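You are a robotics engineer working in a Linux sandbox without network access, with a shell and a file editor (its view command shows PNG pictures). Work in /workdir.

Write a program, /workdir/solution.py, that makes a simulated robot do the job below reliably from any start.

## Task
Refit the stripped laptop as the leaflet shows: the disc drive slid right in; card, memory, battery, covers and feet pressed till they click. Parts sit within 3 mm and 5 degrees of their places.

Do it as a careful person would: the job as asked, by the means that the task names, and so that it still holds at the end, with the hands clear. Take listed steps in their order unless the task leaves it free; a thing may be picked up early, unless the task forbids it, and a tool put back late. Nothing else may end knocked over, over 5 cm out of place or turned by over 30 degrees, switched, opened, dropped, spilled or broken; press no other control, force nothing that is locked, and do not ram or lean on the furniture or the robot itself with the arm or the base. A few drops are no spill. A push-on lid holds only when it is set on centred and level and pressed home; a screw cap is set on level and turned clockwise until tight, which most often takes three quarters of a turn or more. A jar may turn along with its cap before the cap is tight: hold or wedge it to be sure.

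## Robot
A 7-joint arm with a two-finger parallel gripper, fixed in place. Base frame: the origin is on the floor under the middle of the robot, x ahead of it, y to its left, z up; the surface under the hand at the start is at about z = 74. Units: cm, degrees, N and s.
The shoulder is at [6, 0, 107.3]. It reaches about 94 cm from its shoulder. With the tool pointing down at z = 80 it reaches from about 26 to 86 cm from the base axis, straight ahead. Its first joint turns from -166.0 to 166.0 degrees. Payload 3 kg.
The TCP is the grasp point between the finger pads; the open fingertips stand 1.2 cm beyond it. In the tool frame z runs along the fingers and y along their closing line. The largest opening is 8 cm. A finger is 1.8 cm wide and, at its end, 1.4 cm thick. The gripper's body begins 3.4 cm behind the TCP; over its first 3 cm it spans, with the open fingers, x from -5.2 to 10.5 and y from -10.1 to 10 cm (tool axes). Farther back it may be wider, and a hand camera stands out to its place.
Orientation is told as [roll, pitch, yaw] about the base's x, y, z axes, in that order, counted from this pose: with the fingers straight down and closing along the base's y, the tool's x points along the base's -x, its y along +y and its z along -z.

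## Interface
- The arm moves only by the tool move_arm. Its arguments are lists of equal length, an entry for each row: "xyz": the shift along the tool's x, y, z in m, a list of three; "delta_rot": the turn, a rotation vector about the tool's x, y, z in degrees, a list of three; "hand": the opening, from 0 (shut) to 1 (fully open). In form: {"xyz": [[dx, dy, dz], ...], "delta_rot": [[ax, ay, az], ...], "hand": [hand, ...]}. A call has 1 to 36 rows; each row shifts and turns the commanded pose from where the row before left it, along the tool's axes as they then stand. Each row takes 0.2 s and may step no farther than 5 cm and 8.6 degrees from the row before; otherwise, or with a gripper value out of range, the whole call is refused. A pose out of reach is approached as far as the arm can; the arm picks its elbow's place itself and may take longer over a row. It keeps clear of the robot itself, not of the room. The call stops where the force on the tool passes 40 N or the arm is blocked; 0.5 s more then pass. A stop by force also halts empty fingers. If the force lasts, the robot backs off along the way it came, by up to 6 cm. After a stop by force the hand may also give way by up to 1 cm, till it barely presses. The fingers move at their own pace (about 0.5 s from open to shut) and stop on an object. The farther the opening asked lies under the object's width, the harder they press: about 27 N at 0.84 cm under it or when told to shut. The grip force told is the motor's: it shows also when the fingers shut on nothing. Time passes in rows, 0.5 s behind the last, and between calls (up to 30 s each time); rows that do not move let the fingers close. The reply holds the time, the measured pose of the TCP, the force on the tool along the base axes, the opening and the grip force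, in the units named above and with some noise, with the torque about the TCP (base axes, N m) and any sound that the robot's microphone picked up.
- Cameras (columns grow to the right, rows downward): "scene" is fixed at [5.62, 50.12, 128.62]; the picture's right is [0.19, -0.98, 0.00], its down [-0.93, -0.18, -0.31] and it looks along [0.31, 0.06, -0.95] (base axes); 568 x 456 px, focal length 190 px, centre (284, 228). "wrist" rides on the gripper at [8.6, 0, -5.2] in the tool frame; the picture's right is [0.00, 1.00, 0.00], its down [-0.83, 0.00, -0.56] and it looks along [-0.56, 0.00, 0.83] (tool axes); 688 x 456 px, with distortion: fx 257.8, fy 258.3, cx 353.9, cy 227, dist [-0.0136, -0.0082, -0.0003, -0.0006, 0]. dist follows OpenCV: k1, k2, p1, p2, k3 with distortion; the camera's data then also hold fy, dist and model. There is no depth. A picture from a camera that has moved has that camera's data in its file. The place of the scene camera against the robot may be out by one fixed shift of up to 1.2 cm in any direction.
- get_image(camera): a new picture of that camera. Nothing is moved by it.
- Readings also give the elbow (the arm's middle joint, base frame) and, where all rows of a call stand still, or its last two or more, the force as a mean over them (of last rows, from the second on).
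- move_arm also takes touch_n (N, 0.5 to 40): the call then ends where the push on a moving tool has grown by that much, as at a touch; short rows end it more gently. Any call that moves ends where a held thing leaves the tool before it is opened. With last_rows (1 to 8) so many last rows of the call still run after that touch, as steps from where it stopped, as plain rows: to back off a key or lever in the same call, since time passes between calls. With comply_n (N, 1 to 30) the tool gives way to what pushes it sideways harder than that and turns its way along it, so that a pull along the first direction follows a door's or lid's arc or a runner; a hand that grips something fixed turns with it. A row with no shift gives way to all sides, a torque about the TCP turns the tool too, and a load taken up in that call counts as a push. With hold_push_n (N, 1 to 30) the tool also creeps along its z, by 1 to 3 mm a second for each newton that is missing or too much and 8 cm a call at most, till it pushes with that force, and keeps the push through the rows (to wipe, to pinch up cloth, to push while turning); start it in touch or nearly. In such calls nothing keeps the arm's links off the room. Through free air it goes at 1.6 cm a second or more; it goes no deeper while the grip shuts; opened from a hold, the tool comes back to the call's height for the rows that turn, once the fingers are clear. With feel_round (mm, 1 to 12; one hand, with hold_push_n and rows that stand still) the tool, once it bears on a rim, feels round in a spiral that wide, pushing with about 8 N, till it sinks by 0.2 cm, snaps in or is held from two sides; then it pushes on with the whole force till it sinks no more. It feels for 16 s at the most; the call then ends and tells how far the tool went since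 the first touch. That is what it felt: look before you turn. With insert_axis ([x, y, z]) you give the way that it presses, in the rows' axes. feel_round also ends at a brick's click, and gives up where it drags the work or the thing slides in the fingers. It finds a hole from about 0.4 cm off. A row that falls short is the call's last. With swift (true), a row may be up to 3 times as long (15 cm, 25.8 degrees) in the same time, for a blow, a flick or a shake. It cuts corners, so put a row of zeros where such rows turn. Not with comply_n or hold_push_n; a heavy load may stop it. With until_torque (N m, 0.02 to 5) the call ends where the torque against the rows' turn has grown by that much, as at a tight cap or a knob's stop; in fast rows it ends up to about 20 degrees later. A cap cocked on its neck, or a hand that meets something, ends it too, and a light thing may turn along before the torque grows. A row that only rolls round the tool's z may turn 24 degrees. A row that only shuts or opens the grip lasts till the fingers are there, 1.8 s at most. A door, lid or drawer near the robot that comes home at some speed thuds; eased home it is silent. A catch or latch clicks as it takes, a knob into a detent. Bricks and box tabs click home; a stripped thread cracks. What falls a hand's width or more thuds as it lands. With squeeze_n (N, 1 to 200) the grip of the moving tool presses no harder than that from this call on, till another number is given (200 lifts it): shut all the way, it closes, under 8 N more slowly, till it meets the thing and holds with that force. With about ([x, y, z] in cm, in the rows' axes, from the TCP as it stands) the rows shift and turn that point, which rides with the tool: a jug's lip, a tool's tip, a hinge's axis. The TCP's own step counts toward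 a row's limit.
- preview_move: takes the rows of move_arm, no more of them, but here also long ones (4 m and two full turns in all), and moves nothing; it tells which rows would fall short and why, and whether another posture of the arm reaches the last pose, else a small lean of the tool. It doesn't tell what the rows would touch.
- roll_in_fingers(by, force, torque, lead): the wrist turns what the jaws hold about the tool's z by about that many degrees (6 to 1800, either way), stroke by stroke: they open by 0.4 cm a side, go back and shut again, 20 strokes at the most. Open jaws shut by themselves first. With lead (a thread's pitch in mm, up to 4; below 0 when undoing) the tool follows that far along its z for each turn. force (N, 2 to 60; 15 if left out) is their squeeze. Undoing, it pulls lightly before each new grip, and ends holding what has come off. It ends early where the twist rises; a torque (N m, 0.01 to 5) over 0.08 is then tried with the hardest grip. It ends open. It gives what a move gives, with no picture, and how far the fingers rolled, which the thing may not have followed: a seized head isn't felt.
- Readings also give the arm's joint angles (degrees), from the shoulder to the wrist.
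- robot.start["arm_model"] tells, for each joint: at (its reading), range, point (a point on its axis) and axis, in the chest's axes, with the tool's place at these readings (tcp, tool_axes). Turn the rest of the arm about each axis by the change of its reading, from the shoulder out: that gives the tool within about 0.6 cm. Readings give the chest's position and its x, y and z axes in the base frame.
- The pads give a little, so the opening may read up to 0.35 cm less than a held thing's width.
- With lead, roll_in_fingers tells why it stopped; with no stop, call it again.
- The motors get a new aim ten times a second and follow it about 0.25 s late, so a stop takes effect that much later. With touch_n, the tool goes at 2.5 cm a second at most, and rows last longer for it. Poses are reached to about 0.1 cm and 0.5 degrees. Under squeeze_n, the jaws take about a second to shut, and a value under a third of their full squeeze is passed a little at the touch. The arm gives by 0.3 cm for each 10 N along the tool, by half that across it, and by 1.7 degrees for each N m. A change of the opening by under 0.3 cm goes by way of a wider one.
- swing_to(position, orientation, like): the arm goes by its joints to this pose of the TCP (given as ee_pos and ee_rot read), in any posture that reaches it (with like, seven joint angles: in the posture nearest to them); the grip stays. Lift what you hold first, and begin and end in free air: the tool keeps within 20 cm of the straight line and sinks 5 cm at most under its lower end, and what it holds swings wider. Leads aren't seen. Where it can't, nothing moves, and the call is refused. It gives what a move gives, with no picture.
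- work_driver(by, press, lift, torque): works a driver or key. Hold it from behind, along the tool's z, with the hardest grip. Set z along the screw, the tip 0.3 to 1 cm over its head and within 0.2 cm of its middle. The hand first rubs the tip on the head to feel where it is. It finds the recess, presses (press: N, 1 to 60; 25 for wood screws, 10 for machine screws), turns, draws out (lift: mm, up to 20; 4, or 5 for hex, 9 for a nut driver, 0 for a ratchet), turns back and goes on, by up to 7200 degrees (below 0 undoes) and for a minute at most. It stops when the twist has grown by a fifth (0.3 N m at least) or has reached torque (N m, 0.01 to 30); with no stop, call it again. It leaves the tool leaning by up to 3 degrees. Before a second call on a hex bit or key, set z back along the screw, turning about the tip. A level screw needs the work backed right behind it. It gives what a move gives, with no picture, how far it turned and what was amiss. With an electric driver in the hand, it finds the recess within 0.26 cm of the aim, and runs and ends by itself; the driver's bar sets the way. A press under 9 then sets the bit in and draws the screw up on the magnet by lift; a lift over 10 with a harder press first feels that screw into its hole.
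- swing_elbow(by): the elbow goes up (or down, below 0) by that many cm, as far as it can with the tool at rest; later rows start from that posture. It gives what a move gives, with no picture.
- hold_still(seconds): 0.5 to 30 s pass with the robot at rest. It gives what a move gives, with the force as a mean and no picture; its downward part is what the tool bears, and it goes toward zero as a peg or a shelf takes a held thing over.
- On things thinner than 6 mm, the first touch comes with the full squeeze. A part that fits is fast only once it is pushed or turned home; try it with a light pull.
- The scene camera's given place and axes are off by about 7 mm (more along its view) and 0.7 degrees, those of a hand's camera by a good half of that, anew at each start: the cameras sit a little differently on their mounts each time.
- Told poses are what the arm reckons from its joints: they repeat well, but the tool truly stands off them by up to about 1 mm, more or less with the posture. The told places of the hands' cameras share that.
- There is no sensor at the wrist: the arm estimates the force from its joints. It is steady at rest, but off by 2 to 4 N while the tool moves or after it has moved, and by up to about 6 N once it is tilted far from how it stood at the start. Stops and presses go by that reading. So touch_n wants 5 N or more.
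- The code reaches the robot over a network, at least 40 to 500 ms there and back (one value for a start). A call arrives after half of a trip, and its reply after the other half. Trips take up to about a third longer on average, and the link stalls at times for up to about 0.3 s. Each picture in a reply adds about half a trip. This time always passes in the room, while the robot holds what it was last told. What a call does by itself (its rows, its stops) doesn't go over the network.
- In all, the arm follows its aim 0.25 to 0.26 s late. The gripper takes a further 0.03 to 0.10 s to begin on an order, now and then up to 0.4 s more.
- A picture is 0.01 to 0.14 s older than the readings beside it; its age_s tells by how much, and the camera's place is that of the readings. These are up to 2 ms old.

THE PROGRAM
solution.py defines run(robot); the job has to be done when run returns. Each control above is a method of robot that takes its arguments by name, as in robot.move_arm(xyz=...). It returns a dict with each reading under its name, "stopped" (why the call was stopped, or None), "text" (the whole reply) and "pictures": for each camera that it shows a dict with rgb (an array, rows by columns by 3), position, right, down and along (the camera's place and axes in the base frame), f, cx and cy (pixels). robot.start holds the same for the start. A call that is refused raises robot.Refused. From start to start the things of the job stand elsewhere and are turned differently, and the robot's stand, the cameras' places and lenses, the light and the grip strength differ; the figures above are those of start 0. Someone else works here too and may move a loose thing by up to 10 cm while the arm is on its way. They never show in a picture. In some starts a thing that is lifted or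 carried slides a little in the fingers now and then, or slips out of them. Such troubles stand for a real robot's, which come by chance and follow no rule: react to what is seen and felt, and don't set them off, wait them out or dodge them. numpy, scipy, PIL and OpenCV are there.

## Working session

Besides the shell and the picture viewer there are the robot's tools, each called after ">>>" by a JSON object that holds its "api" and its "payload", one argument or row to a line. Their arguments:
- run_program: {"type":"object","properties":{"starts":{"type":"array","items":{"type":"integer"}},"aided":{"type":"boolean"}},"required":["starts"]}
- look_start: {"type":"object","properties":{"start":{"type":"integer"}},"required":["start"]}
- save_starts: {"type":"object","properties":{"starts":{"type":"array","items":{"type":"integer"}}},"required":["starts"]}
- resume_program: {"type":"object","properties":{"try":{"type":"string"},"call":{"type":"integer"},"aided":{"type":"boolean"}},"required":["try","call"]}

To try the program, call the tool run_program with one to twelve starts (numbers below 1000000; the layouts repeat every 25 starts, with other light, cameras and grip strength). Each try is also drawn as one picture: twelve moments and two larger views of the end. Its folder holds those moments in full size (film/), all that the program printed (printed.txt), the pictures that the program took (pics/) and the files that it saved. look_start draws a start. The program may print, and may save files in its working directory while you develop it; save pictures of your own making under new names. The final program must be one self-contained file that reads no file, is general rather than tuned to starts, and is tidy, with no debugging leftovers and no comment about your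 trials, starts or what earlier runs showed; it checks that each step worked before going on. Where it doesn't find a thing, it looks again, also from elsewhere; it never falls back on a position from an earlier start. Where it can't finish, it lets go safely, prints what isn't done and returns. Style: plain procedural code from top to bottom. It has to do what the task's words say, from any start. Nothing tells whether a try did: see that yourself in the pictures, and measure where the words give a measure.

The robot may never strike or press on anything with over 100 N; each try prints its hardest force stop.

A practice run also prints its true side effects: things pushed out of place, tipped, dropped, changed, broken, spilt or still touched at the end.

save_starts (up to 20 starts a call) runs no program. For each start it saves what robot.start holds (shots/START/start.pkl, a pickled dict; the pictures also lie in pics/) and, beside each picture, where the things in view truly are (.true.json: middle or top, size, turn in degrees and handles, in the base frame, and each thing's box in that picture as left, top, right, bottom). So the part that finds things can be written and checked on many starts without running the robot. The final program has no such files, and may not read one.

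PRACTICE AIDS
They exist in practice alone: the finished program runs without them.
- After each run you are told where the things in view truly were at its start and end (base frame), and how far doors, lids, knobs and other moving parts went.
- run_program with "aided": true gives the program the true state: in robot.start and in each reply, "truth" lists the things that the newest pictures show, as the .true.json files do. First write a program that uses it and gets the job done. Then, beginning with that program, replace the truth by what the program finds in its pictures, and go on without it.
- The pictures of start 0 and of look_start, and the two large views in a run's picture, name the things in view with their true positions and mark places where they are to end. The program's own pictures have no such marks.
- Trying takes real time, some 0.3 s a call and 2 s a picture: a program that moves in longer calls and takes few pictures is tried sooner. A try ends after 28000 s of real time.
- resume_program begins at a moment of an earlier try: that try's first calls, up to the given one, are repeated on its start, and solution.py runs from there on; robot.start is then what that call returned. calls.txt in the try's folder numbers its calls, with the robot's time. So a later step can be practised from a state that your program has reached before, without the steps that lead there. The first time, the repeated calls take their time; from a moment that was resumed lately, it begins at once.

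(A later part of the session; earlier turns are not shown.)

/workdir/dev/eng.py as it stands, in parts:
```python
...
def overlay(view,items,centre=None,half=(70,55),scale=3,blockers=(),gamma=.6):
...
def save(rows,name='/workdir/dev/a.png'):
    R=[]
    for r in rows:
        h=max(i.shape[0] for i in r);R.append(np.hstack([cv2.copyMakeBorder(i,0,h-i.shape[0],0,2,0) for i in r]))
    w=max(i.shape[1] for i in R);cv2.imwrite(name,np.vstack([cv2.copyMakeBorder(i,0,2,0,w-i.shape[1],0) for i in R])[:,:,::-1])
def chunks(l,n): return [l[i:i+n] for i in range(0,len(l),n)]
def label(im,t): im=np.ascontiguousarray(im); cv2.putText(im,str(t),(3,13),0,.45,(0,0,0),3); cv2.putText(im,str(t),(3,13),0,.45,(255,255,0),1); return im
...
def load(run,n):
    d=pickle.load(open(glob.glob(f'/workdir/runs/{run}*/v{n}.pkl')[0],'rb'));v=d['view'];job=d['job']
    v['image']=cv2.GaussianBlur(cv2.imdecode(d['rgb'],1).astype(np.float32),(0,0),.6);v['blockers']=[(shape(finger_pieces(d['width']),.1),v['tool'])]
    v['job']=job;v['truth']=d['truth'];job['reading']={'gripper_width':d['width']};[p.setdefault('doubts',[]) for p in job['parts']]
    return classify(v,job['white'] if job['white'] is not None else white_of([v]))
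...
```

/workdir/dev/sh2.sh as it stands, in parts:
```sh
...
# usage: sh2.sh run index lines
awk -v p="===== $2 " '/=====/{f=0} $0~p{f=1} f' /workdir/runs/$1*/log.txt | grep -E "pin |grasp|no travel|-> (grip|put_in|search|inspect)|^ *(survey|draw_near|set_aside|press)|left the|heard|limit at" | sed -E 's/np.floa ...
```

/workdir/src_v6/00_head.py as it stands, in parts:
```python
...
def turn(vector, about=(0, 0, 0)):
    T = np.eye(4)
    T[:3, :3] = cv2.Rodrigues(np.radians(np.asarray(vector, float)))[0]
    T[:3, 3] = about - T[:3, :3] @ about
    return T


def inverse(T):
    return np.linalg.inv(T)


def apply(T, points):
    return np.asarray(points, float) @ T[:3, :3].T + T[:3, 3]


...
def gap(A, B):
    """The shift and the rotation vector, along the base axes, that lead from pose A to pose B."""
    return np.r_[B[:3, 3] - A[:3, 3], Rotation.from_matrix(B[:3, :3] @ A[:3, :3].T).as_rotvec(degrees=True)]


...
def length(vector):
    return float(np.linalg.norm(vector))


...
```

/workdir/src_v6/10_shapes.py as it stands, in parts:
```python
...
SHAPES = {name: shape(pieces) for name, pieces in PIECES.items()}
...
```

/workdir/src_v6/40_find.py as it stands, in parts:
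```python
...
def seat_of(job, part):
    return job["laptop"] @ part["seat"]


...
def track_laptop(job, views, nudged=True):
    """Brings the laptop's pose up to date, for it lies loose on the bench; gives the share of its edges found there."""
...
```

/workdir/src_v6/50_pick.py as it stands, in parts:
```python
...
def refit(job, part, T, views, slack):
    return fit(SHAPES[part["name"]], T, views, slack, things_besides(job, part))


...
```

```bash
cd /workdir && grep -E "^=====|-> inspect|heard" runs/050_start512/log.txt | cut -c1-130; awk '/===== 8/{p=1} /===== 9/{p=0} p' runs/050_start512/log.txt | sed 's/np.float64//g' | cut -c1-135 | sed -n '20,95p'
```

```text
===== 0 processor call 40
-> inspect [ 0.03 -0.01  0.04  0.22 -0.22 -0.13]
===== 1 fan call 75
-> inspect [-0.02 -0.1  -0.05 -2.26 -0.42 -0.15]
===== 2 heat pipe call 112
-> inspect [ 0.07  0.05  0.03  1.91 -0.12 -0.52]
===== 3 card call 151
-> inspect [ 0.03  0.04  0.12  0.52 -1.37 -0.27]
  #197 mo t320 [ 6.42 -0.3   3.76 -0.1  -0.2  90.13] F [-0.7 -0.8  4.8] w 0.0 ('heard', 'snap')
===== 4 memory call 198
-> inspect [-0.03  0.05  0.11  0.09 -0.08  0.21]
  #238 mo t378 [ 5.19 -6.9   3.77  0.1  -0.1  89.88] F [-1.4  0.1  5.3] w 0.0 ('heard', 'snap')
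===== 5 memory call 239
-> inspect [-0.04  0.01  0.11  0.02  0.44  0.56]
  #281 mo t440 [ 0.58 -7.    3.77  0.   -0.1  89.85] F [-1.6  0.7  3. ] w 0.0 ('heard', 'snap')
===== 6 disk call 282
-> inspect [ 0.04  0.01  0.02 -0.01  0.12 -0.21]
===== 7 drive call 321
===== 8 vented cover call 398
-> inspect [ 0.02  0.04  0.17 -0.25 -0.33  0.05]
-> inspect [ 0.03  0.01  0.17  0.26 -0.33 -0.11]
-> inspect [-0.04  0.03  0.17  0.13 -0.31  0.02]
-> inspect [-0.02  0.03  0.17  0.09 -0.35  0.12]
-> inspect [-0.04 -0.    0.17 -0.04 -0.33 -0.08]
-> inspect [-0.04  0.02  0.17  0.08 -0.32  0.03]
-> inspect [ 0.    0.03  0.16  0.28 -0.35  0.08]
-> inspect [-0.01  0.03  0.17  0.23 -0.4   0.17]
-> inspect [-0.04  0.03  0.17  0.15 -0.32  0.04]
-> inspect [ 0.   -0.02  0.16  0.28 -0.39 -0.39]
  #761 mo t1113 [6.63 1.25 5.26 0.2  0.   0.13] F [-5.1 -1.4  9.7] w 0.0 ('heard', 'snap')
===== 9 plain cover call 762
  #799 mo t1162 [ 6.66 -7.    4.51 -0.4   0.7  -0.18] F [-0.8  0.8  6.2] w 1.33 ('heard', 'snap')
===== 10 battery call 802
-> inspect [-0.03  0.07  0.55  0.22 -0.34 -0.14]
  #908 mo t1313 [-0.01  9.09  4.51  0.3   0.    0.02] F [-0.4  4.9  8.7] w 0.0 ('heard', 'snap')
===== 11 foot call 910
  #945 mo t1360 [13.48  8.8   4.55 -0.5   0.8   0.07] F [ 0.5 -1.1  5.9] w 1.33 ('heard', 'snap')
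===== 12 foot call 948
  #990 mo t1422 [ -13.54    8.81    4.5     0.     -2.3  -179.8 ] F [-2.5  1.   3.5] w 1.33 ('heard', 'snap')
put_in vented cover
  #415 mo t633 [-27.7    6.88   6.98   0.5    0.1  178.98] F [-0.9  0.1 -1.5] w 1.33
  held [ 0.04 -0.01 -1.48 -0.29 -0.12  0.  ] yaw -180.0 s 0.80 at [ 6.65  1.18  5.39  0.09  0.11 -0.21] v418 True
  laptop [38.44 44.35 74.03] -45.08 s 0.47 (v418) 0.7681738230566737
  #419 mo t640 [  6.63   1.2    5.36   0.3    0.1  179.78] F [-1.3  1.6 -0.4] w 1.33
  held [ 0.03 -0.01 -1.47 -0.27 -0.07  0.  ] yaw -179.9 s 0.77 at [ 6.6   1.2   3.88  0.06  0.06 -0.12] v420 True
  laptop [38.42 44.33 74.03] -45.10 s 0.40 (v420) 0.7618936026743897
  #421 mo t642 [  6.64   1.26   5.24   0.3    0.1  179.8 ] F [-0.1  1.3 -0.2] w 1.33
  #422 mo t642 [  6.67   1.12   5.25   0.3    0.1  179.8 ] F [-1.1  1.1  0.4] w 1.33
  #423 mo t643 [  6.54   1.24   5.25   0.3    0.1  179.8 ] F [-1.1  0.5 -0.3] w 1.33
  #424 mo t644 [  6.66   1.24   5.21   0.3    0.1  179.8 ] F [-0.5  0.5 -0.6] w 1.33
  #425 mo t645 [  6.66   1.14   4.99   0.3    0.1  179.8 ] F [-1.   1.  -0.4] w 1.33
  #426 mo t646 [  6.67   1.15   4.75   0.3    0.1  179.8 ] F [-1.2 -0.4  0.6] w 1.33
  #427 mo t648 [  6.66   1.17   4.63   0.2    0.5  179.8 ] F [-0.6  0.3  4.3] w 1.33
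  #428 mo t649 [  6.65   1.24   4.59   0.2    0.6  179.9 ] F [-0.7 -2.7 10.2] w 1.33
  ease_in [  6.63   1.2    4.44   0.27   0.07 179.91] (0.8, (-0.28)) left 0.15
  #429 mo t650 [  6.65   1.21   5.38   0.3    0.1  179.8 ] F [-0.   1.4 -1.7] w 1.33
  held [ 0.03 -0.01 -1.47 -0.29  0.14 -0.  ] yaw -180.0 s 0.74 at [ 6.62  1.21  3.91  0.08 -0.15 -0.16] v430 True
  laptop [38.42 44.33 74.02] -45.07 s 0.40 (v430) 0.7958516920191124
  #431 mo t652 [  6.65   1.21   5.28   0.3    0.1  179.77] F [-0.4  0.9 -1. ] w 1.33
  #432 mo t653 [  6.66   1.22   5.08   0.3    0.1  179.77] F [-1.3  0.7 -0.6] w 1.33
  #433 mo t654 [  6.66   1.22   4.82   0.3    0.1  179.77] F [-0.9  1.2 -0.7] w 1.33
  #434 mo t656 [  6.64   1.22   4.66   0.2    0.1  179.77] F [1.  1.4 2.5] w 1.33
  #435 mo t657 [  6.6    1.22   4.63   0.1    0.2  179.87] F [-0.1 -0.7  5.4] w 1.33
  ease_in [  6.63   1.2    4.44   0.29  -0.14 179.96] (0.8, (-0.28)) left 0.18
  #436 mo t658 [  6.57   1.2    5.4    0.3   -0.3  179.77] F [ 0.5  1.1 -2. ] w 1.33
  held [ 0.03 -0.   -1.48 -0.26  0.19  0.  ] yaw -179.9 s 0.74 at [ 6.53  1.19  3.92  0.05  0.19 -0.11] v437 True
  laptop [38.42 44.34 74.01] -45.09 s 0.38 (v437) 0.7733438615574383
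  #438 mo t660 [  6.47   1.19   5.3    0.3   -0.3  179.89] F [ 0.8  0.1 -1.7] w 1.33
  #439 mo t661 [  6.48   1.19   5.31   0.3   -0.3  179.79] F [ 0.7  0.6 -1.7] w 1.33
  #440 mo t662 [  6.6    1.22   5.3    0.3   -0.3  179.79] F [-0.3  1.3 -1.7] w 1.33
  #441 mo t662 [  6.48   1.17   5.18   0.3   -0.3  179.89] F [ 0.1  1.1 -0.8] w 1.33
  #442 mo t664 [  6.49   1.18   4.99   0.3   -0.3  179.79] F [-0.3  1.3  0.8] w 1.33
  #443 mo t665 [  6.51   1.19   4.71   0.3   -0.2  179.79] F [2.6 0.1 0.3] w 1.33
  #444 mo t666 [  6.54   1.22   4.68   0.3   -0.1  179.89] F [ 1.7 -1.3  4.8] w 1.33
  #445 mo t667 [  6.57   1.25   4.66   0.2   -0.1  179.99] F [ 3.5 -4.  12.1] w 1.33
  ease_in [  6.52   1.21   4.45   0.26  -0.19 179.93] (0.8, (-0.28)) left 0.21
  #446 mo t668 [  6.45   1.15   5.43   0.3   -0.3  179.89] F [-0.4  0.4 -1.3] w 1.33
  held [ 0.03  0.01 -1.47 -0.21  0.24 -0.  ] yaw -179.9 s 0.77 at [ 6.41  1.14  3.96  0.01  0.14 -0.04] v447 True
  laptop [38.41 44.35 74.01] -45.10 s 0.38 (v447) 0.7935293117927457
  #448 mo t670 [  6.76   1.22   5.31   0.3   -0.3  179.8 ] F [-1.3 -0.6  0.4] w 1.33
  #449 mo t671 [  6.73   1.2    5.09   0.3   -0.3  179.9 ] F [-1.1 -0.   0.8] w 1.33
  #450 mo t672 [  6.73   1.2    4.85   0.3   -0.3  179.9 ] F [-0.9  1.3  2.2] w 1.33
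  #451 mo t674 [  6.69   1.2    4.68   0.3   -0.1  179.9 ] F [-0.5  0.6  3.3] w 1.33
  #452 mo t674 [  6.7    1.2    4.62   0.1    0.2  179.9 ] F [-1.8  0.4  7.3] w 1.33
  ease_in [  6.76   1.21   4.44   0.21  -0.24 179.89] (0.8, (-0.28)) left 0.18
  #453 mo t676 [  6.76   1.18   5.45   0.3   -0.3  179.8 ] F [-0.4  1.8 -2.5] w 1.33
  held [ 0.03 -0.   -1.47 -0.19  0.29  0.  ] yaw -180.0 s 0.79 at [ 6.72  1.18  3.98 -0.02  0.07 -0.08] v454 True
  laptop [38.45 44.34 73.99] -45.10 s 0.39 (v454) 0.7878103452434227
  #455 mo t678 [  6.64   1.13   5.39   0.3   -0.3  179.9 ] F [ 0.1  1.8 -2. ] w 1.33
  #456 mo t679 [  6.67   1.02   5.28   0.3   -0.3  179.8 ] F [-0.3  1.7 -0.2] w 1.33
  #457 mo t680 [  6.63   1.11   5.29   0.3   -0.3  179.8 ] F [-0.2 -0.1 -1. ] w 1.33
  #458 mo t681 [  6.64   1.12   5.02   0.3   -0.3  179.8 ] F [-0.2  1.5  0.7] w 1.33
  #459 mo t682 [  6.64   1.14   4.79   0.3   -0.3  179.8 ] F [-0.6  0.6  1.1] w 1.33
  #460 mo t683 [  6.57   1.14   4.67   0.2   -0.1  179.8 ] F [-0.6  0.4  1.9] w 1.33
  #461 mo t684 [  6.62   1.18   4.6    0.1    0.2  179.8 ] F [0.8 0.6 6.3] w 1.33
  ease_in [  6.64   1.1    4.44   0.19  -0.29 179.95] (0.8, (-0.28)) left 0.16
  #462 mo t685 [  6.61   1.1    5.56   0.3   -0.3  179.8 ] F [-1.   0.7 -1. ] w 1.33
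  held [ 0.03 -0.01 -1.47 -0.36  0.54 -0.  ] yaw 180.0 s 0.78 at [ 6.57  1.11  4.09  0.15 -0.18 -0.15] v463 True
  laptop [38.42 44.34 74.03] -45.09 s 0.35 (v463) 0.7798134342090888
  #464 mo t687 [  6.61   1.3    5.42   0.4   -0.3  179.79] F [0.1 0.1 0.1] w 1.33
  #465 mo t688 [  6.6    1.31   5.35   0.3   -0.3  179.79] F [-1.   0.8  1. ] w 1.33
  #466 mo t689 [  6.62   1.28   5.24   0.3   -0.3  179.79] F [-0.2  0.9  0.9] w 1.33
  #467 mo t690 [  6.61   1.31   4.98   0.3   -0.3  179.79] F [-0.3  0.7 -0.1] w 1.33
  #468 mo t691 [  6.64   1.26   4.7    0.4   -0.3  179.79] F [0.3 0.4 0.8] w 1.33
  #469 mo t692 [  6.65   1.24   4.64   0.1   -0.3  179.99] F [ 0.  -2.3  4.6] w 1.33
  #470 mo t694 [   6.66    1.26    4.62    0.     -0.2  -179.91] F [ 0.3 -4.2  8.2] w 1.33
  ease_in [   6.64    1.3     4.44    0.36   -0.54 -180.  ] (0.8, (-0.28)) left 0.18
  #471 mo t695 [  6.62   1.27   5.59   0.3   -0.7  179.99] F [-1.1  0.4 -2. ] w 1.33
  held [ 0.03  0.   -1.47 -0.27  0.49  0.  ] yaw -179.9 s 0.77 at [6.57 1.27 4.12 0.12 0.29 0.11] v472 True
  laptop [38.42 44.33 74.02] -45.06 s 0.39 (v472) 0.7760696783145153
  #473 mo t697 [  6.37   1.2    5.48   0.3   -0.7  179.97] F [-0.2  1.9  0.3] w 1.33
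  #474 mo t698 [  6.39   1.24   5.32   0.3   -0.7  179.97] F [-1.   1.3  1.5] w 1.33
  #475 mo t698 [  6.39   1.23   5.32   0.3   -0.7  179.97] F [-1.4  1.1  1.6] w 1.33
  #476 mo t699 [  6.39   1.23   5.21   0.3   -0.7  179.97] F [-1.7  1.1  2.7] w 1.33
  #477 mo t700 [  6.4    1.22   4.98   0.3   -0.7  179.97] F [-0.1  1.1  1.4] w 1.33
```

```bash
cd /workdir && grep -B9 -A6 "#330 " runs/050_start511/log.txt | sed 's/np.float64//g' | cut -c1-135; echo; grep -B7 -A4 "#185 " runs/050_start502/log.txt | sed 's/np.float64//g' | cut -c1-135
```

```text
  -> refit ([ 0.62 -6.99  2.44 -0.05 -0.55  0.18],0.77)
  -> refit ([ 0.62 -6.99  2.43 -0.09  0.17  0.24],0.81)
-> inspect [ 0.02  0.01  0.13 -0.09  0.17  0.24]
press memory 0.45
  #325 mo t488 [ 0.6  -6.98  6.13  0.1   0.1  89.97] F [-0.9  1.2  1.6] w 7.99
  #326 mo t490 [ 0.59 -6.98  6.12  0.1   0.1  90.07] F [-1.   0.9  0.9] w 0.0
  #327 mo t491 [ 0.64 -6.97  4.48  0.1   0.1  90.07] F [-1.4  0.1  1.9] w 0.0
  #328 mo t492 [ 0.6  -6.99  4.14  0.1   0.2  90.07] F [-1.7  0.7  1. ] w 0.0
  #329 mo t493 [ 0.63 -6.97  3.9   0.1   0.1  90.07] F [-2.3  0.1  0.5] w 0.0
  #330 mo t494 [ 0.65 -7.    3.8   0.1   0.1  90.07] F [-1.8 -0.   0.3] w 0.0 ('heard', 'snap') ('stopped in row 2', 'the force on the 
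  ease_in [ 0.62 -6.99  3.82  0.    0.   90.  ] ((0.6342633232134034), -0.45, 0.45) left -0.02
  #331 mo t496 [ 0.64 -7.04  6.25  0.1   0.1  90.07] F [-0.6  0.8 -1.2] w 0.0
-> press None
===== 6 disk call 331
locate disk
  #332 mo t498 [ 0.08 -2.71  7.46  0.1   0.2  90.07] F [-1.4 -1.2  0.4] w 0.0

  #180 mo t307 [ 6.38 -0.22  4.29  0.3  -0.   89.66] F [-1.5  0.7 -0.4] w 2.62
  held [-0.11 -0.01 -0.75 -0.25 -0.17  0.  ] yaw -89.3 s 0.88 at [ 6.39 -0.34  3.54  0.09  0.01  0.24] v181 True
  laptop [43.48  8.91 74.02] -90.28 s 0.54 (v181) 0.8140723872110054
  #182 mo t309 [ 6.36 -0.26  4.14  0.3   0.1  89.08] F [-1.3  1.1 -0.7] w 2.62
  #183 mo t310 [ 6.29 -0.21  4.12  0.2   0.1  89.18] F [-1.2  1.3 -0.6] w 2.62
  #184 mo t311 [ 6.31 -0.19  3.97  0.3   0.1  89.18] F [-1.  -0.1 -0.4] w 2.62
  ease_in [ 6.3  -0.19  2.95  0.25  0.17 89.33] ((1.2), (1.0)) left 1.03
  #185 mo t312 [ 6.39 -0.23  3.94  0.4   0.   89.08] F [ 0.4 -0.8  2.1] w 3.49 ('stopped in row 1', 'the force on the tool passed its l
  #186 mo t315 [ 6.33 -0.14  6.23  0.4   0.1  89.08] F [-1.5  2.2 -0.2] w 3.1
-> put_in True
inspect card
  #187 mo t316 [ 6.28 -0.2   7.56  0.4   0.   89.08] F [ 0.4  1.5 -1. ] w 3.1
```

```bash
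cd /workdir && for r in runs/050_start5* runs/047_*; do echo -n "$r "; awk '/===== 1 /{p=1} /===== 3 /{p=0} p' $r/log.txt | grep -e "-> inspect" | cut -c11- | tr -d '\n'; awk '/===== 8/{p=1} /===== 9/{p=0} p' $r/log.txt | grep heard | sed 's/.*t[0-9]* \[/[/' | cut -c1-62; done; awk '/===== 8/{p=1} /===== 9/{p=0} p' runs/050_start512/log.txt | grep -A16 "^press" | cut -c1-100 | sed -n '7,16p;25,35p'; awk '/===== 8/{p=1} /===== 9/{p=0} p' runs/050_start512/log.txt | tail -14 | cut -c1-110
```

```text
runs/050_start501  [ 0.03 -0.15 -0.1  -0.   -0.71 -0.62] [ 0.   -0.04  0.06  0.48 -0.09  0.47][  6.62   1.18   4.58   0.4   -0.1  179.94] F [-2.5  0.5  6.3]
runs/050_start502  [ 0.02 -0.13 -0.1   0.   -0.41 -0.12] [ 0.02 -0.02  0.09  0.22  0.11  0.33][  6.56   1.17   4.52   0.2   -0.1  179.64] F [-1.   1.4  4.7]
runs/050_start503  [ 0.01 -0.13 -0.09 -0.54 -0.14 -0.53] [-0.02  0.    0.1   0.28  0.05 -0.49][   6.65    1.21    4.51    0.5     0.   -179.87] F [ 0.  -0.4
runs/050_start504  [-0.01 -0.07 -0.04 -1.96 -0.56 -0.6 ] [ 0.05  0.01  0.04  0.52 -0.24 -0.36][  6.58   1.18   4.49   0.2    0.1  179.92] F [-1.4  0.4 -2.8]
runs/050_start506  [ 0.03  0.02 -0.11 -1.03  0.13  0.04] [ 0.01 -0.05  0.04  0.55 -0.24 -0.26][  6.54   1.22   4.58  -0.1    0.   179.86] F [-0.3 -2.5  0.2]
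runs/050_start507  [ 0.07  0.01 -0.08 -0.63 -0.59 -0.17] [-0.04 -0.03  0.07  0.51  0.01 -0.21][   6.69    1.18    4.57    0.2     0.1  -179.86] F [-2.1  1.6
runs/050_start508  [ 0.01 -0.16 -0.1  -0.6  -0.33 -0.08] [ 0.03 -0.02  0.05  1.1  -0.02 -0.6 ][  6.64   1.2    4.47  -0.1   -0.1  179.78] F [-0.1 -2.1  2.2]
runs/050_start510  [ 0.01 -0.07 -0.1  -1.96  0.3  -0.04] [-0.03 -0.05  0.05  0.32 -0.05 -0.01][  6.58   1.22   4.38   0.2    0.2  179.84] F [0.8 2.  4.6] w 
runs/050_start511  [ 0.03 -0.01 -0.09 -1.11 -0.45 -0.09] [ 0.04 -0.04  0.02  0.55 -0.29 -0.49][   6.59    1.17    4.5     0.1    -0.1  -179.96] F [-1.  -0.3
runs/050_start512  [-0.02 -0.1  -0.05 -2.26 -0.42 -0.15] [ 0.07  0.05  0.03  1.91 -0.12 -0.52][6.63 1.25 5.26 0.2  0.   0.13] F [-5.1 -1.4  9.7] w 0.0 ('hea
runs/050_start513  [ 0.03 -0.1  -0.04 -1.98 -0.49 -0.57] [ 0.03  0.02  0.03  0.81 -0.28 -0.64][  6.6    1.15   4.63   0.     0.2  179.79] F [ 0.  -1.1  0.6]
runs/050_start515  [-0.01 -0.06 -0.04 -2.31 -0.57 -0.9 ] [ 0.04  0.05 -0.06 -1.82 -0.45 -0.59] [ 0.04  0.02  0.04  0.68  0.09 -0.33][   6.53    1.19    4.54    0.      0.   -179.98] F [-1.6  1.8
runs/047_start405  [ 0.03 -0.13 -0.04 -2.33 -0.52 -1.18] [ 0.07  0.16 -0.05 -1.38 -0.94 -0.04] [ 0.03 -0.02  0.04  0.69 -0.22 -0.37][   6.58    1.19    4.43    0.2     0.1  -179.98] F [ 0.4 -1.1
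runs/047_start409  [ 0.   -0.05 -0.07 -2.05  0.38  0.21] [ 0.08  0.03  0.05  0.52 -0.06 -0.33][  6.59   1.14   4.48   0.2   -0.1  179.93] F [-0.9 -0.5 -2.1]
runs/047_start414  [ 0.01 -0.07 -0.06 -1.95 -0.03 -0.28] [ 0.02 -0.02  0.07  0.09 -0.13 -0.7 ][  6.58   1.15   4.51   0.1    0.   179.8 ] F [0.6 1.1 6.5] w 
runs/047_start500  [-0.03 -0.06 -0.1  -1.79  0.59  0.57] [ 0.02 -0.01  0.03  1.14  0.04  0.03][  6.63   1.19   4.55  -0.2    0.   179.93] F [ 3.3 -3.7  6.6]
  #506 mo t743 [ 6.61  1.24  5.68 -0.1  -0.2   0.07] F [-0.6  0.4  1.4] w 0.0
  #507 mo t744 [ 6.63  1.22  5.41 -0.1  -0.2   0.07] F [-0.9 -0.4  1.3] w 0.0
  #508 mo t745 [ 6.61  1.26  5.35  0.   -0.2   0.07] F [-0.1 -1.9  5.3] w 0.0
  #509 mo t746 [ 6.61  1.26  5.35 -0.   -0.3   0.07] F [-0.4 -4.8 11.8] w 0.0
  ease_in [6.62 1.24 5.28 0.   0.   0.  ] (np.float64(0.6662345969426156), -0.45, 0.45) left 0.07
  #510 mo t747 [ 6.61  1.26  5.35 -0.   -0.3   0.07] F [-0.3 -4.5 12.1] w 0.0
  #511 mo t749 [ 6.61  1.26  5.35  0.1  -0.2   0.07] F [-4.2 -2.3 11.1] w 0.0
  #512 mo t750 [ 6.62  1.29  5.35 -0.2  -0.4  -0.03] F [  0.  -11.7  14.2] w 0.0
  #513 mo t751 [ 6.61  1.29  5.35 -0.1  -0.5  -0.13] F [ 3.5 -6.9 13. ] w 0.0
  #514 mo t753 [ 6.33  1.24  5.37  0.2  -0.3   0.07] F [-0.5  1.3  9.8] w 0.0
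  #530 mo t780 [ 6.62  1.23  5.38  0.2  -0.   -0.02] F [-0.5 -2.8 11.9] w 0.0
  #531 mo t781 [ 6.62  1.23  5.38  0.2  -0.1  -0.02] F [ 0.4 -6.  18.6] w 0.0
  ease_in [ 6.63  1.21  5.28  0.    0.   -0.  ] (np.float64(0.6670291805969839), -0.7, 0.7) left 0.1
  #532 mo t782 [ 6.63  1.23  5.38  0.2  -0.1  -0.02] F [-0.2 -2.9 12. ] w 0.0
  #533 mo t784 [6.63 1.23 5.38 0.3  0.1  0.08] F [-4.5 -1.4 10.7] w 0.0
  #534 mo t785 [ 6.64  1.26  5.38 -0.1  -0.   -0.02] F [ -0.8 -10.6  11.9] w 0.0
  #535 mo t786 [ 6.62  1.26  5.38  0.1  -0.2  -0.12] F [ 4.  -6.4 11. ] w 0.0
  #536 mo t788 [ 6.54  1.23  5.38  0.4  -0.1  -0.12] F [ 3.3  1.6 10.4] w 0.0
  #537 mo t789 [ 6.55  1.18  5.39  0.6   0.   -0.02] F [ 0.1  3.7 10.3] w 0.0
  #538 mo t790 [ 6.55  1.25  5.38  0.2  -0.   -0.02] F [ 1.2 -2.6 11.4] w 0.0
  #539 mo t792 [ 6.55  1.23  7.8   0.1   0.1  -0.02] F [-0.   1.1 -1.2] w 0.0
  #751 mo t1102 [ 6.59  1.22  7.51  0.2  -0.1   0.03] F [0.1 0.5 0.3] w 0.0
  #752 mo t1104 [ 6.59  1.22  5.99  0.2  -0.1   0.03] F [-0.5  0.6  1.3] w 0.0
  #753 mo t1105 [ 6.57  1.21  5.89  0.2  -0.1   0.03] F [-0.6  1.6  1.4] w 0.0
  #754 mo t1106 [ 6.59  1.12  5.9   0.2  -0.1   0.03] F [-1.   0.8 -0.1] w 0.0
  #755 mo t1107 [ 6.57  1.18  5.97  0.2  -0.1   0.03] F [-0.6  1.3  1.6] w 0.0
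  #756 mo t1108 [ 6.61  1.16  5.66  0.1  -0.1   0.03] F [-0.3  1.   2.5] w 0.0
  #757 mo t1109 [ 6.59  1.14  5.46  0.2  -0.1   0.03] F [-0.9  1.2  2.8] w 0.0
  #758 mo t1110 [ 6.61  1.19  5.38  0.2  -0.2   0.03] F [-0.1 -1.4  9.8] w 0.0
  #759 mo t1111 [ 6.6   1.2   5.38  0.2  -0.2   0.03] F [-0.6 -3.3 14.2] w 0.0
  ease_in [6.6  1.18 5.28 0.   0.   0.  ] (np.float64(0.6571940983977242), -0.45, 0.45) left 0.10
  #760 mo t1112 [ 6.61  1.2   5.38  0.2  -0.2   0.03] F [-0.5 -2.9 14.1] w 0.0
  #761 mo t1113 [6.63 1.25 5.26 0.2  0.   0.13] F [-5.1 -1.4  9.7] w 0.0 ('heard', 'snap')
  #762 mo t1115 [ 6.64  1.25  7.76  0.2  -0.1   0.03] F [-1.   1.  -1.6] w 0.0
-> press None
```

```bash
cd /workdir && sed -n 75,184p src/10_shapes.py | cut -c1-170; grep -A16 "^inspect heat" runs/050_start512/log.txt | grep laptop;  grep -A16 "^inspect heat" runs/050_start513/log.txt | grep laptop
```

```text
def laptop_pieces():
    top, ledge = 3.2, 2.95
    pieces = paint(rectangle(-16.7, 16.7, -11.4, 11.4), top, "dark") + solid(-16.66, 16.66, -11.38, 11.38, 0, 1.38)
    pieces += line((-16.67, -10.4, top), (-16.67, 10.4, top)) + line((16.67, -10.4, top), (16.67, 10.4, top))
    pieces += line((-15.7, -11.38, top), (15.7, -11.38, top)) + line((-10.2, 11.38, 1.38), (10.2, 11.38, 1.38))
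    pieces += solid(-16.66, -2.9, -11.38, 5.2, 1, top) + solid(16.1, 16.66, -11.38, 5.2, 1, top)
    pieces += line(*[(-16.67, y, z) for y, z in ((-10.05, 1.47), (-10.05, 2.85), (2.85, 2.85), (2.85, 1.47), (-10.05, 1.47))])
    pieces += solid(-2.9, 16.1, -11.1, 4.9, 1, 1.7) + solid(-1.26, 2.86, -0.85, 3.25, 1, 1.96)
    pieces += solid(4.65, 7.95, -2, 1.4, 1, 2.2)
    pieces += solid(-2.9, -2.6, -11.1, 4.9, 1, ledge) + solid(15.8, 16.1, -11.1, 4.9, 1, ledge)
    for y0, y1, inner0, inner1 in ((-11.38, -11.1, -11.38, -10.8), (-2.9, -2.5, -3.2, -2.2), (4.9, 5.2, 4.6, 5.2)):
        pieces += solid(-2.9, 16.1, y0, y1, 1, top) + solid(-2.9, 16.1, inner0, inner1, 1, ledge)
    for s in (-1, 1):
        rim = [(15.7, 11.38), (10.25, 11.38), (10.25, 6.62), (2.2, 6.62), (2.2, 5.2), (0, 5.2)]
        pieces += line(*[(s * x, y, top) for x, y in rim])
        pieces += solid(s * 10.25, s * 16.66, 5.2, 11.38, 1, top) + solid(s * 2.2, s * 10.25, 5.2, 6.62, 1, top)
        pieces += outline(rectangle(s * 12.27, s * 14.73, 8.07, 9.53), top)
    for y0, y1 in ((-11.1, -2.9), (-2.5, 4.9)):
        pieces += outline(rectangle(-2.9, 16.1, y0, y1), top)
        pieces += patch(rectangle(-2.6, 15.8, y0 + 0.3, y1 - 0.3), ledge, "blue")
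    pieces += patch(rectangle(-13.12, -7.3, -8.71, -6.47), 3.24, "light")
    pieces += patch(rectangle(-1.26, 2.86, -0.85, 3.25), 2.23, "light")
    pieces += patch(rectangle(5.2, 7.4, -1.5, 0.9), 2.2, "dark") + line((4.6, 1.47, 2.46), (8.0, 1.47, 2.46))
    for s in (-1, 1):
        pieces += solid(0.8 + s * 1.8, 0.8 + s * 2.06, -0.85, 3.25, 1.7, 2.23)
        pieces += solid(4.6, 8.0, s * 1.57 - 0.3, s * 1.77 - 0.3, 1.7, 2.46)
        for t in (-1, 1):
            pieces += solid(0.8 + s * 1.1, 0.8 + s * 2.06, 1.2 + t * 1.8, 1.2 + t * 2.05, 1.7, 2.23)
            pieces += solid(6.3 + s * 1.42, 6.3 + s * 1.65, t * 1.05 - 0.3, t * 1.57 - 0.3, 1.7, 2.55)
    for x in (0.6, 5.2):
        pieces += patch(rectangle(x - 1.0, x + 1.3, -10.0, -4.0), 2.31, "dark") + solid(x - 1.8, x + 1.8, -10.5, -3.5, 1, 2.3)
        pieces += line((x - 1.33, -10, 2.32), (x - 1.33, -4, 2.32)) + line((x - 1.8, -8.7, 2.3), (x - 1.8, -5.3, 2.3))
        pieces += solid(x - 1.8, x + 1.8, -10.68, -10.45, 1.7, 2.75) + solid(x - 1.8, x + 1.8, -3.55, -3.32, 1.7, 2.75)
    pieces += patch(rectangle(8.4, 14.8, -9.3, -4.7), 2.06, "dark") + solid(7.42, 7.62, -9.9, -4.1, 1.7, 2.55)
    return pieces


def leaflet_pieces():
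    """The leaflet's lowest row of pictures, in the plane of its sheet."""
    pieces = paint(rectangle(-21, 21, 0, 9.4), 0, "dark") + patch(rectangle(-21, 21, 0, 9.4), 0, "light")
    pieces += outline(rectangle(-20.1, -12.1, 0.85, 9.4), 0) + outline(rectangle(4.2, 20.2, 0.85, 9.4), 0)
    pieces += patch([(-18.2, 1.6), (-12.6, 3.2), (-14, 6.5), (-19.7, 4.9)], 0, "metal")
    pieces += patch([(-7.3, 1.2), (1.5, 3.8), (-0.7, 8.7), (-9.5, 6.2)], 0, "dark")
    return pieces + patch(rectangle(7.2, 17.3, 1.3, 8.0), 0, "dark") + solid(-21.5, 21.5, -1, 12, -0.1, 0)


def memory_pieces():
    pieces = box(-1.5, 1.5, -3.38, 3.38, 0, 0.26, "green") + paint(rectangle(-1.5, -1.18, -3.23, 3.23), 0.27, "gold")
    pieces += line((-1.18, -3.2, 0.27), (-1.18, 3.2, 0.27))
    for x in (-0.53, 0.76):
        for y in (-2.4, -0.9, 0.9, 2.4):
            pieces += patch(rectangle(x - 0.46, x + 0.46, y - 0.62, y + 0.61), 0.31, "dark")
    return pieces


def pipe_pieces():
    tube = [(1.5, -0.45), (2.35, -0.45), (4.4, 2.15), (8.3, 2.15), (8.3, 3.05), (3.95, 3.05), (1.9, 0.45), (1.5, 0.45)]
    pieces = box(-2.85, 2.85, -1.79, 1.79, 0.56, 0.75, "copper") + solid(-1.5, 1.5, -1.75, 1.75, 0.55, 1.12)
    pieces += line(*[(x, y, 1.12) for x, y in [(1.5, 1.75), (-1.5, 1.75), (-1.5, -1.75), (1.5, -1.75)] + tube[:4]])
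    pieces += line(*[(x, y, 1.12) for x, y in tube[4:] + [(1.5, 1.75)]]) + paint(tube, 1.12, "copper")
    pieces += line((4.4, 2.15, 0.88), (8.3, 2.15, 0.88)) + line((4.4, 3.05, 0.88), (8.3, 3.05, 0.88))
    pieces += solid(4.0, 8.3, 2.15, 3.05, 0.88, 1.12) + box(8.32, 13.08, 2.1, 3.08, 0.02, 1.15, "copper")
    return pieces + outline(circle(-2.35, 1.2, 0.27)[::2], 0.75) + outline(circle(2.35, -1.2, 0.27)[::2], 0.75)


def cover_pieces(half, vented):
    pieces = box(-9.45, 9.45, -half, half, 0, 0.2, "dark") + solid(-2.3, 2.3, -0.62, 0.62, 0.2, 1.05)
    pieces += outline(rectangle(-2.35, 2.35, -0.65, 0.65), 1.05)
    for s in (-1, 1):
        if vented:
            for y0, y1 in ((-2.5, -0.3), (0.3, 2.5)):
                pieces += paint(rectangle(s * 3.4, s * 8.6, y0, y1), 0.22, "print")
                for x in np.arange(3.5, 8.6, 2.5):
                    pieces += outline(rectangle(s * x - 0.11, s * x + 0.11, y0, y1), 0.24)
        else:
            pieces += paint(rectangle(s * 4.0, s * 8.0, -0.32, 0.32), 0.22, "print")
            pieces += line((s * 7.4, 0.34, 0.22), (s * 3.96, 0.34, 0.22), (s * 3.96, -0.34, 0.22), (s * 7.4, -0.34, 0.22))
    return pieces


def finger_pieces(opening):
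    """The fingers in the tool frame: the edges of their pads that face the camera, and their bulk."""
    pieces = solid(-3.2, 2.2, -10, 10, -6, -3.9)
    for s in (-1, 1):
        y = opening / 2
        pieces += line((0.9, s * (y + 0.3), 0.94), (0.9, s * (y + 0.85), 0.94))
        pieces += line((0.9, s * (y + 0.94), 0.75), (0.9, s * (y + 0.94), -0.55))
        pieces += line((-0.9, s * (y + 0.35), -0.57), (-0.9, s * (y + 0.8), -0.57))
        pieces += solid(-0.95, 0.95, s * (y - 0.05), s * (y + 1.5), -0.75, 1.27)
        pieces += solid(-1.1, 1.1, s * (y + 0.7), s * (y + 2.8), -3.6, -0.6)
        pieces += solid(-1.1, 1.1, s * y, s * (y + 2.8), -3.6, -2.6)
    return pieces


PIECES = {
    "laptop": laptop_pieces(),
    "leaflet": leaflet_pieces(),
    "processor": box(-1.75, 1.75, -1.75, 1.75, 0, 0.31, "green")
    + patch(rectangle(-0.9, 0.9, -0.6, 0.6), 0.35, "colourless")
    + patch([(-1.65, -1.65), (-0.79, -1.65), (-1.65, -0.79)], 0.33, "gold"),
    "fan": box(-2.36, 2.36, -2.36, 2.36, 0.05, 0.92, "dark") + paint(circle(0, 0, 1.9), 0.92, "print")
    + patch(circle(0, 0, 0.92), 1.02, "light"),
    "heat pipe": pipe_pieces(),
    "card": box(-1.35, 1.35, -1.5, 1.5, 0, 0.3, "green") + patch(rectangle(-1.1, 1.1, -0.78, 1.22), 0.32, "light")
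    + paint(rectangle(-1.2, 1.2, -1.5, -1.2), 0.31, "gold") + line((-1.2, -1.2, 0.31), (1.2, -1.2, 0.31)),
    "memory": memory_pieces(),
    "disk": box(-3.89, 3.89, -2.69, 2.69, 0.04, 0.78, "metal") + patch(rectangle(-3.25, 2.35, -2.1, 2.1), 0.8, "light")
    + paint(rectangle(-2.9, 2.0, -1.8, 1.8), 0.8, "metal") + paint(rectangle(3.4, 3.9, -1.9, 1.9), 0.8, "dark")
    + line((3.9, -1.9, 0.8), (3.4, -1.9, 0.8), (3.4, 1.9, 0.8), (3.9, 1.9, 0.8)),
    "drive": box(-6.08, 6.67, -6.38, 6.38, 0.02, 1.27, "metal") + box(-6.67, -6.1, -6.58, 6.58, 0, 1.4, "dark")
  laptop [38.53 44.18 74.  ] -44.97 s 0.50 (v148,v151) 0.7695320856006921
  laptop [38.63 37.16 74.09] -45.04 s 0.52 (v158,v161) 0.8233209396435583
```

```bash
cd /workdir && cat > /tmp/a.py <<'E'
exec(open('/workdir/dev/eng.py').read())
t=[]
for run,ns in (('050_start512',(148,151)),('050_start513',(158,161))):
  for n in ns:
    v=load(run,n);job=v['job']
    t.append(label(overlay(v,[],apply(job['laptop'],[6,2,2.6]),(170,150),1.5),run+' %d'%n))
save(chunks(t,2))
E
python3 /tmp/a.py; awk '/===== 2/{p=1} /===== 3/{p=0} p' runs/050_start512/log.txt | sed 's/np.float64//g' | cut -c1-135 | sed -n '20,60p'
```

```text
held [ 0.25 -0.02 -1.76  0.29  8.97  0.  ] yaw -179.3 s 0.43 at [-36.6   14.67   3.28   0.58   1.81   1.32] v131 True
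put_in heat pipe
  #132 mo t224 [ -36.01   14.63    7.66   -0.69  -10.7  -179.3 ] F [-3.2  1.1 -1.1] w 3.56
  held [ 0.27 -0.04 -1.76  0.5   8.71 -0.  ] yaw -179.4 s 0.46 at [ 0.65  1.29  5.63 -0.06  0.41 -0.05] v135 True
  laptop [38.56 44.21 74.02] -44.94 s 0.51 (v135) 0.7885134365213066
  #136 mo t233 [  1.32   1.11   4.66  -0.4   -8.6  179.21] F [-0.8  0.6 -0.2] w 3.53
  held [ 0.26 -0.04 -1.75  0.49  8.76 -0.  ] yaw -179.4 s 0.46 at [ 0.79  1.17  2.98  0.08 -0.08 -0.2 ] v137 True
  laptop [38.56 44.2  74.02] -44.98 s 0.45 (v137) 0.7175954740260345
  #138 mo t235 [  1.3    1.13   4.66  -0.4   -8.6  179.25] F [-1.   0.8 -0.4] w 3.53
  #139 mo t236 [  1.3    1.14   4.51  -0.4   -8.6  179.25] F [-1.2 -0.1 -0.1] w 3.53
  #140 mo t236 [  1.4    1.15   4.63  -0.5   -8.6  179.24] F [-0.1 -1.7 -2.1] w 3.53
  #141 mo t237 [  1.3    1.14   4.6   -0.4   -8.6  179.25] F [-0.3 -0.1 -0.5] w 3.53
  #142 mo t238 [  1.28   1.12   4.39  -0.4   -8.6  179.25] F [0.1 1.  0.1] w 3.53
  ease_in [  1.32   1.14   3.39  -0.49  -8.76 179.44] ((1.2), (1.0)) left 1.00
  #143 mo t240 [  1.29   1.12   4.39  -0.4   -8.6  179.25] F [0.4 0.8 0.2] w 4.03
  #144 mo t242 [  1.69   1.08   6.58  -0.4   -8.6  179.25] F [-0.7  1.  -0.9] w 4.03
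-> put_in True
inspect heat pipe
  #145 mo t243 [  1.63   1.07   7.57  -0.4   -8.6  179.25] F [-0.8  0.9  0.2] w 4.03
  #147 mo t248 [ 5.92  1.85  7.45  0.2   0.   42.18] F [-0.7  0.8 -0.7] w 7.99
  #150 mo t253 [  5.93   1.87   7.45   0.     0.   142.18] F [-0.  -0.3 -1. ] w 7.99
  laptop [38.53 44.18 74.  ] -44.97 s 0.50 (v148,v151) 0.7695320856006921
  pin heat pipe ([ 0.87  1.25  1.73  1.95  0.02 -0.44],0.63) (v148,v151)
  -> refit ([ 0.86  1.25  1.74  1.74 -0.13 -0.52],0.55)
  -> refit ([ 0.79  1.17  1.89  0.53  0.16 -0.12],0.47)
  -> refit ([ 0.83  1.19  2.29 -0.24  0.56  0.01],0.31)
  -> refit ([ 0.83  1.18  1.85  0.37 -1.06 -0.9 ],0.51)
  -> refit ([ 0.79  1.25  1.78 -3.23 -0.67 -0.3 ],0.43)
  -> refit ([ 0.8   1.16  1.89  0.51  0.59 -0.09],0.51)
  -> refit ([ 0.81  1.22  1.82  1.59 -1.47 -0.05],0.41)
  -> refit ([ 0.87  1.25  1.73  1.91 -0.11 -0.52],0.55)
-> inspect [ 0.07  0.05  0.03  1.91 -0.12 -0.52]
```

View /workdir/dev/a.png

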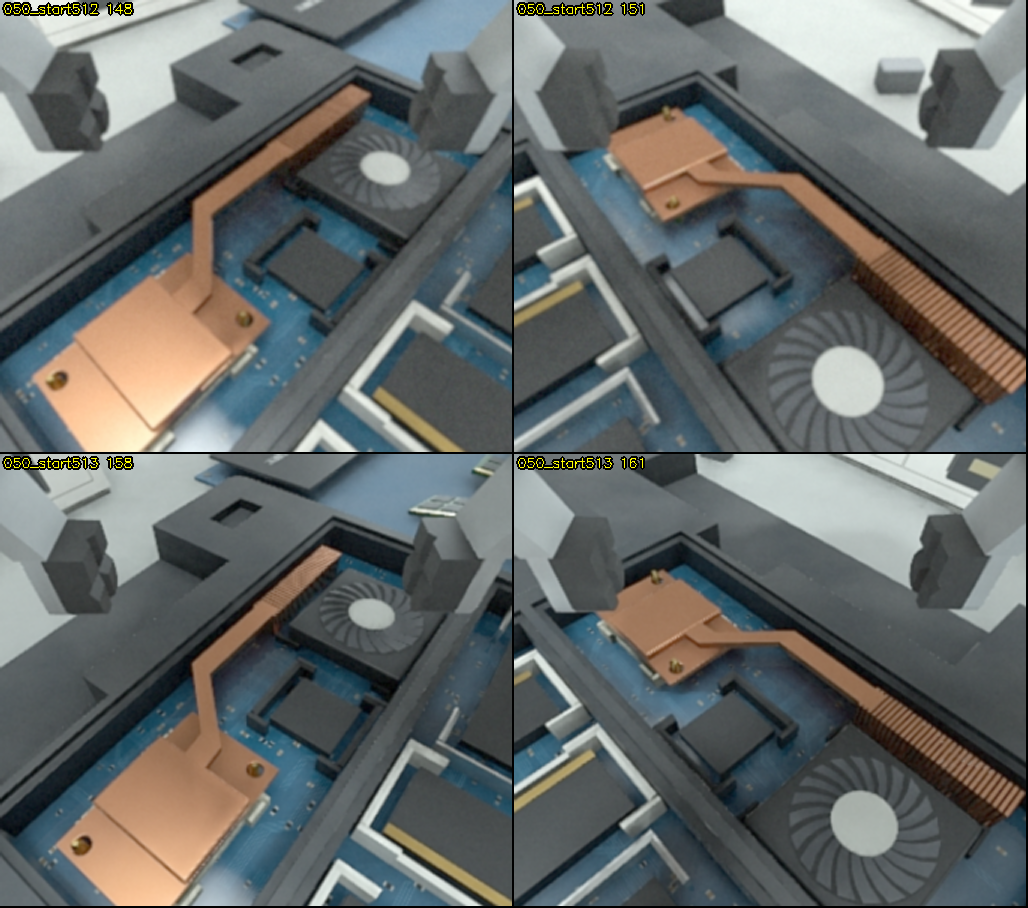

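```bash
cd /workdir && cat > /tmp/a.py <<'E'
exec(open('/workdir/dev/eng.py').read())
t=[]
for run,ns,hi in (('050_start512',(148,151),321),('050_start513',(158,161),330)):
    allv=sorted(int(os.path.basename(f)[1:-4]) for f in glob.glob(f'runs/{run}/v*.pkl'))
    V=[load(run,n) for n in ns];job=V[1]['job'];part=job['parts'][2]
    track_laptop(job,V)
    for n in allv:
        if ns[1]<n<hi:
            v=load(run,n);c=apply(inverse(job['laptop']),v['camera'][:3,3])
            if length(c[:2]-[8,0])<17:
                j=v['job'];track_laptop(j,[v],False);v['camera']=job['laptop']@inverse(j['laptop'])@v['camera']
                if j['hold'] is not None: v['blockers'].append((SHAPES[j['held']['name']],v['tool']@j['hold']))
                seat=seat_of(job,part)
                fs=[refit(job,part,seat@turn([a,b,0]),V+[v],[.2,.2,.2,4,4,3]) for a,b in ((0,0),(2,0),(1,-1.5),(0,-1.5))]
                f,s=max(fs,key=lambda x:x[1])
                print(run,n,c.round(1),gap(np.eye(4),inverse(seat)@f),'%.2f'%s,'fin top',apply(inverse(job['laptop'])@f,[10.7,2.6,1.15]))
v=load('050_start512',[n for n in sorted(int(os.path.basename(f)[1:-4]) for f in glob.glob(f'runs/050_start512/v*.pkl')) if n<112][-1]);job=v['job']
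w=load('050_start512',[n for n in sorted(int(os.path.basename(f)[1:-4]) for f in glob.glob(f'runs/050_start512/v*.pkl'))][2])
save([[overlay(v,[],apply(job['laptop'],[11.4,2,2]),(110,100),2.2,gamma=.5),overlay(w,[],apply(job['laptop'],[11.4,2,2]),(90,80),2.7,gamma=.5)]])
E
python3 /tmp/a.py
```

```text
050_start512 174 [ 6.2 -8.7 11.2] [ 0.03  0.    0.09  0.42 -1.38 -1.03] 0.57 fin top [11.54  3.6   3.21]
050_start512 176 [ 6.1 -8.7  9.4] [ 0.04  0.01  0.08  0.51 -1.35 -0.98] 0.56 fin top [11.55  3.61  3.21]
050_start512 185 [-0.2 -5.9 12.7] [ 0.05  0.05  0.05  1.84 -0.32 -0.54] 0.55 fin top [11.57  3.71  3.04]
050_start512 188 [12.9 -5.6 12.7] [ 0.02 -0.01  0.09  0.2  -1.64 -1.16] 0.57 fin top [11.53  3.57  3.26]
050_start512 202 [17.  -8.9 12.7] [ 0.06  0.04  0.04  1.75 -0.2  -0.54] 0.54 fin top [11.58  3.71  3.01]
050_start512 219 [  5.  -15.5  11.2] [ 0.02 -0.01  0.1   0.01 -1.62 -1.15] 0.55 fin top [11.54  3.57  3.25]
050_start512 221 [  4.9 -15.5   9.4] [ 0.02 -0.01  0.1   0.1  -1.62 -1.17] 0.54 fin top [11.54  3.57  3.26]
050_start512 229 [ -1.1 -12.8  12.7] [ 0.03 -0.    0.1   0.63 -1.31 -1.  ] 0.55 fin top [11.55  3.6   3.22]
050_start512 232 [ 11.9 -12.1  12.7] [ 0.02 -0.    0.09  0.47 -1.58 -1.2 ] 0.58 fin top [11.54  3.56  3.26]
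050_start512 243 [23.5 -3.5 12.7] [ 0.06  0.05  0.04  1.74 -0.13 -0.52] 0.55 fin top [11.58  3.71  2.99]
050_start512 275 [  7.7 -11.5  12.7] [ 0.05  0.03  0.06  1.38 -0.35 -0.63] 0.55 fin top [11.57  3.68  3.04]
050_start512 306 [ 2.9 -6.9 11.4] [ 0.02  0.04  0.05  1.21 -0.03 -0.39] 0.51 fin top [11.54  3.74  2.95]
050_start512 308 [ 2.9 -6.9 10. ] [ 0.01  0.07  0.    2.08 -0.36 -0.59] 0.50 fin top [11.53  3.71  3.01]
050_start512 318 [  4.5 -11.9  12.7] [ 0.03  0.02  0.07  1.23 -0.5  -0.72] 0.55 fin top [11.55  3.66  3.07]
050_start513 185 [-2.3 -0.1 11.6] [ 0.03  0.01  0.04  0.62 -0.26 -0.61] 0.58 fin top [11.55  3.68  2.96]
050_start513 187 [-2.3  0.  10.4] [ 0.03  0.01  0.05  0.62 -0.19 -0.58] 0.59 fin top [11.55  3.69  2.96]
050_start513 195 [-0.8 -5.2 13.2] [ 0.03  0.02  0.03  0.89 -0.28 -0.7 ] 0.62 fin top [11.55  3.67  2.97]
050_start513 198 [12.3 -6.4 13.2] [ 0.03  0.02  0.03  0.81 -0.26 -0.67] 0.65 fin top [11.55  3.67  2.97]
050_start513 209 [22.9 -4.3 13.2] [ 0.03  0.02  0.03  0.81 -0.28 -0.64] 0.63 fin top [11.55  3.68  2.97]
050_start513 226 [  4.9 -15.6  11.8] [ 0.03  0.01  0.03  0.53 -0.16 -0.55] 0.63 fin top [11.55  3.7   2.94]
050_start513 228 [  4.9 -15.5   9.9] [ 0.03  0.01  0.03  0.45 -0.21 -0.57] 0.63 fin top [11.55  3.7   2.94]
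050_start513 237 [ -1.7 -12.   13.2] [ 0.04  0.01  0.05  0.6   0.08 -0.46] 0.63 fin top [11.56  3.71  2.92]
050_start513 240 [ 11.4 -13.   13.2] [ 0.03  0.01  0.04  0.7   0.   -0.52] 0.66 fin top [11.55  3.7   2.92]
050_start513 251 [17.1 -3.4 13.2] [ 0.03  0.02  0.03  0.87 -0.31 -0.63] 0.63 fin top [11.55  3.68  2.98]
050_start513 257 [23.3 -5.5 12. ] [ 0.03  0.01  0.04  0.77 -0.16 -0.62] 0.64 fin top [11.55  3.68  2.95]
050_start513 265 [23.1 -6.2 11.7] [ 0.03  0.01  0.04  0.66 -0.14 -0.6 ] 0.64 fin top [11.55  3.69  2.94]
050_start513 281 [  7.3 -12.3  13.2] [ 0.03  0.01  0.03  0.18 -0.09 -0.51] 0.64 fin top [11.55  3.71  2.9 ]
050_start513 309 [ 2.9 -6.7 11.9] [ 0.02  0.01  0.04  0.52 -0.19 -0.63] 0.62 fin top [11.54  3.68  2.95]
050_start513 311 [ 3.  -6.7 10.5] [ 0.02  0.    0.05  0.03 -0.06 -0.5 ] 0.62 fin top [11.55  3.71  2.91]
050_start513 319 [  3.8 -10.9  13.2] [ 0.03  0.01  0.05  0.68  0.02 -0.5 ] 0.64 fin top [11.56  3.7   2.93]
050_start513 322 [ 16.7 -13.8  13.2] [ 0.03  0.02  0.02  0.79 -0.17 -0.59] 0.65 fin top [11.55  3.69  2.94]
```

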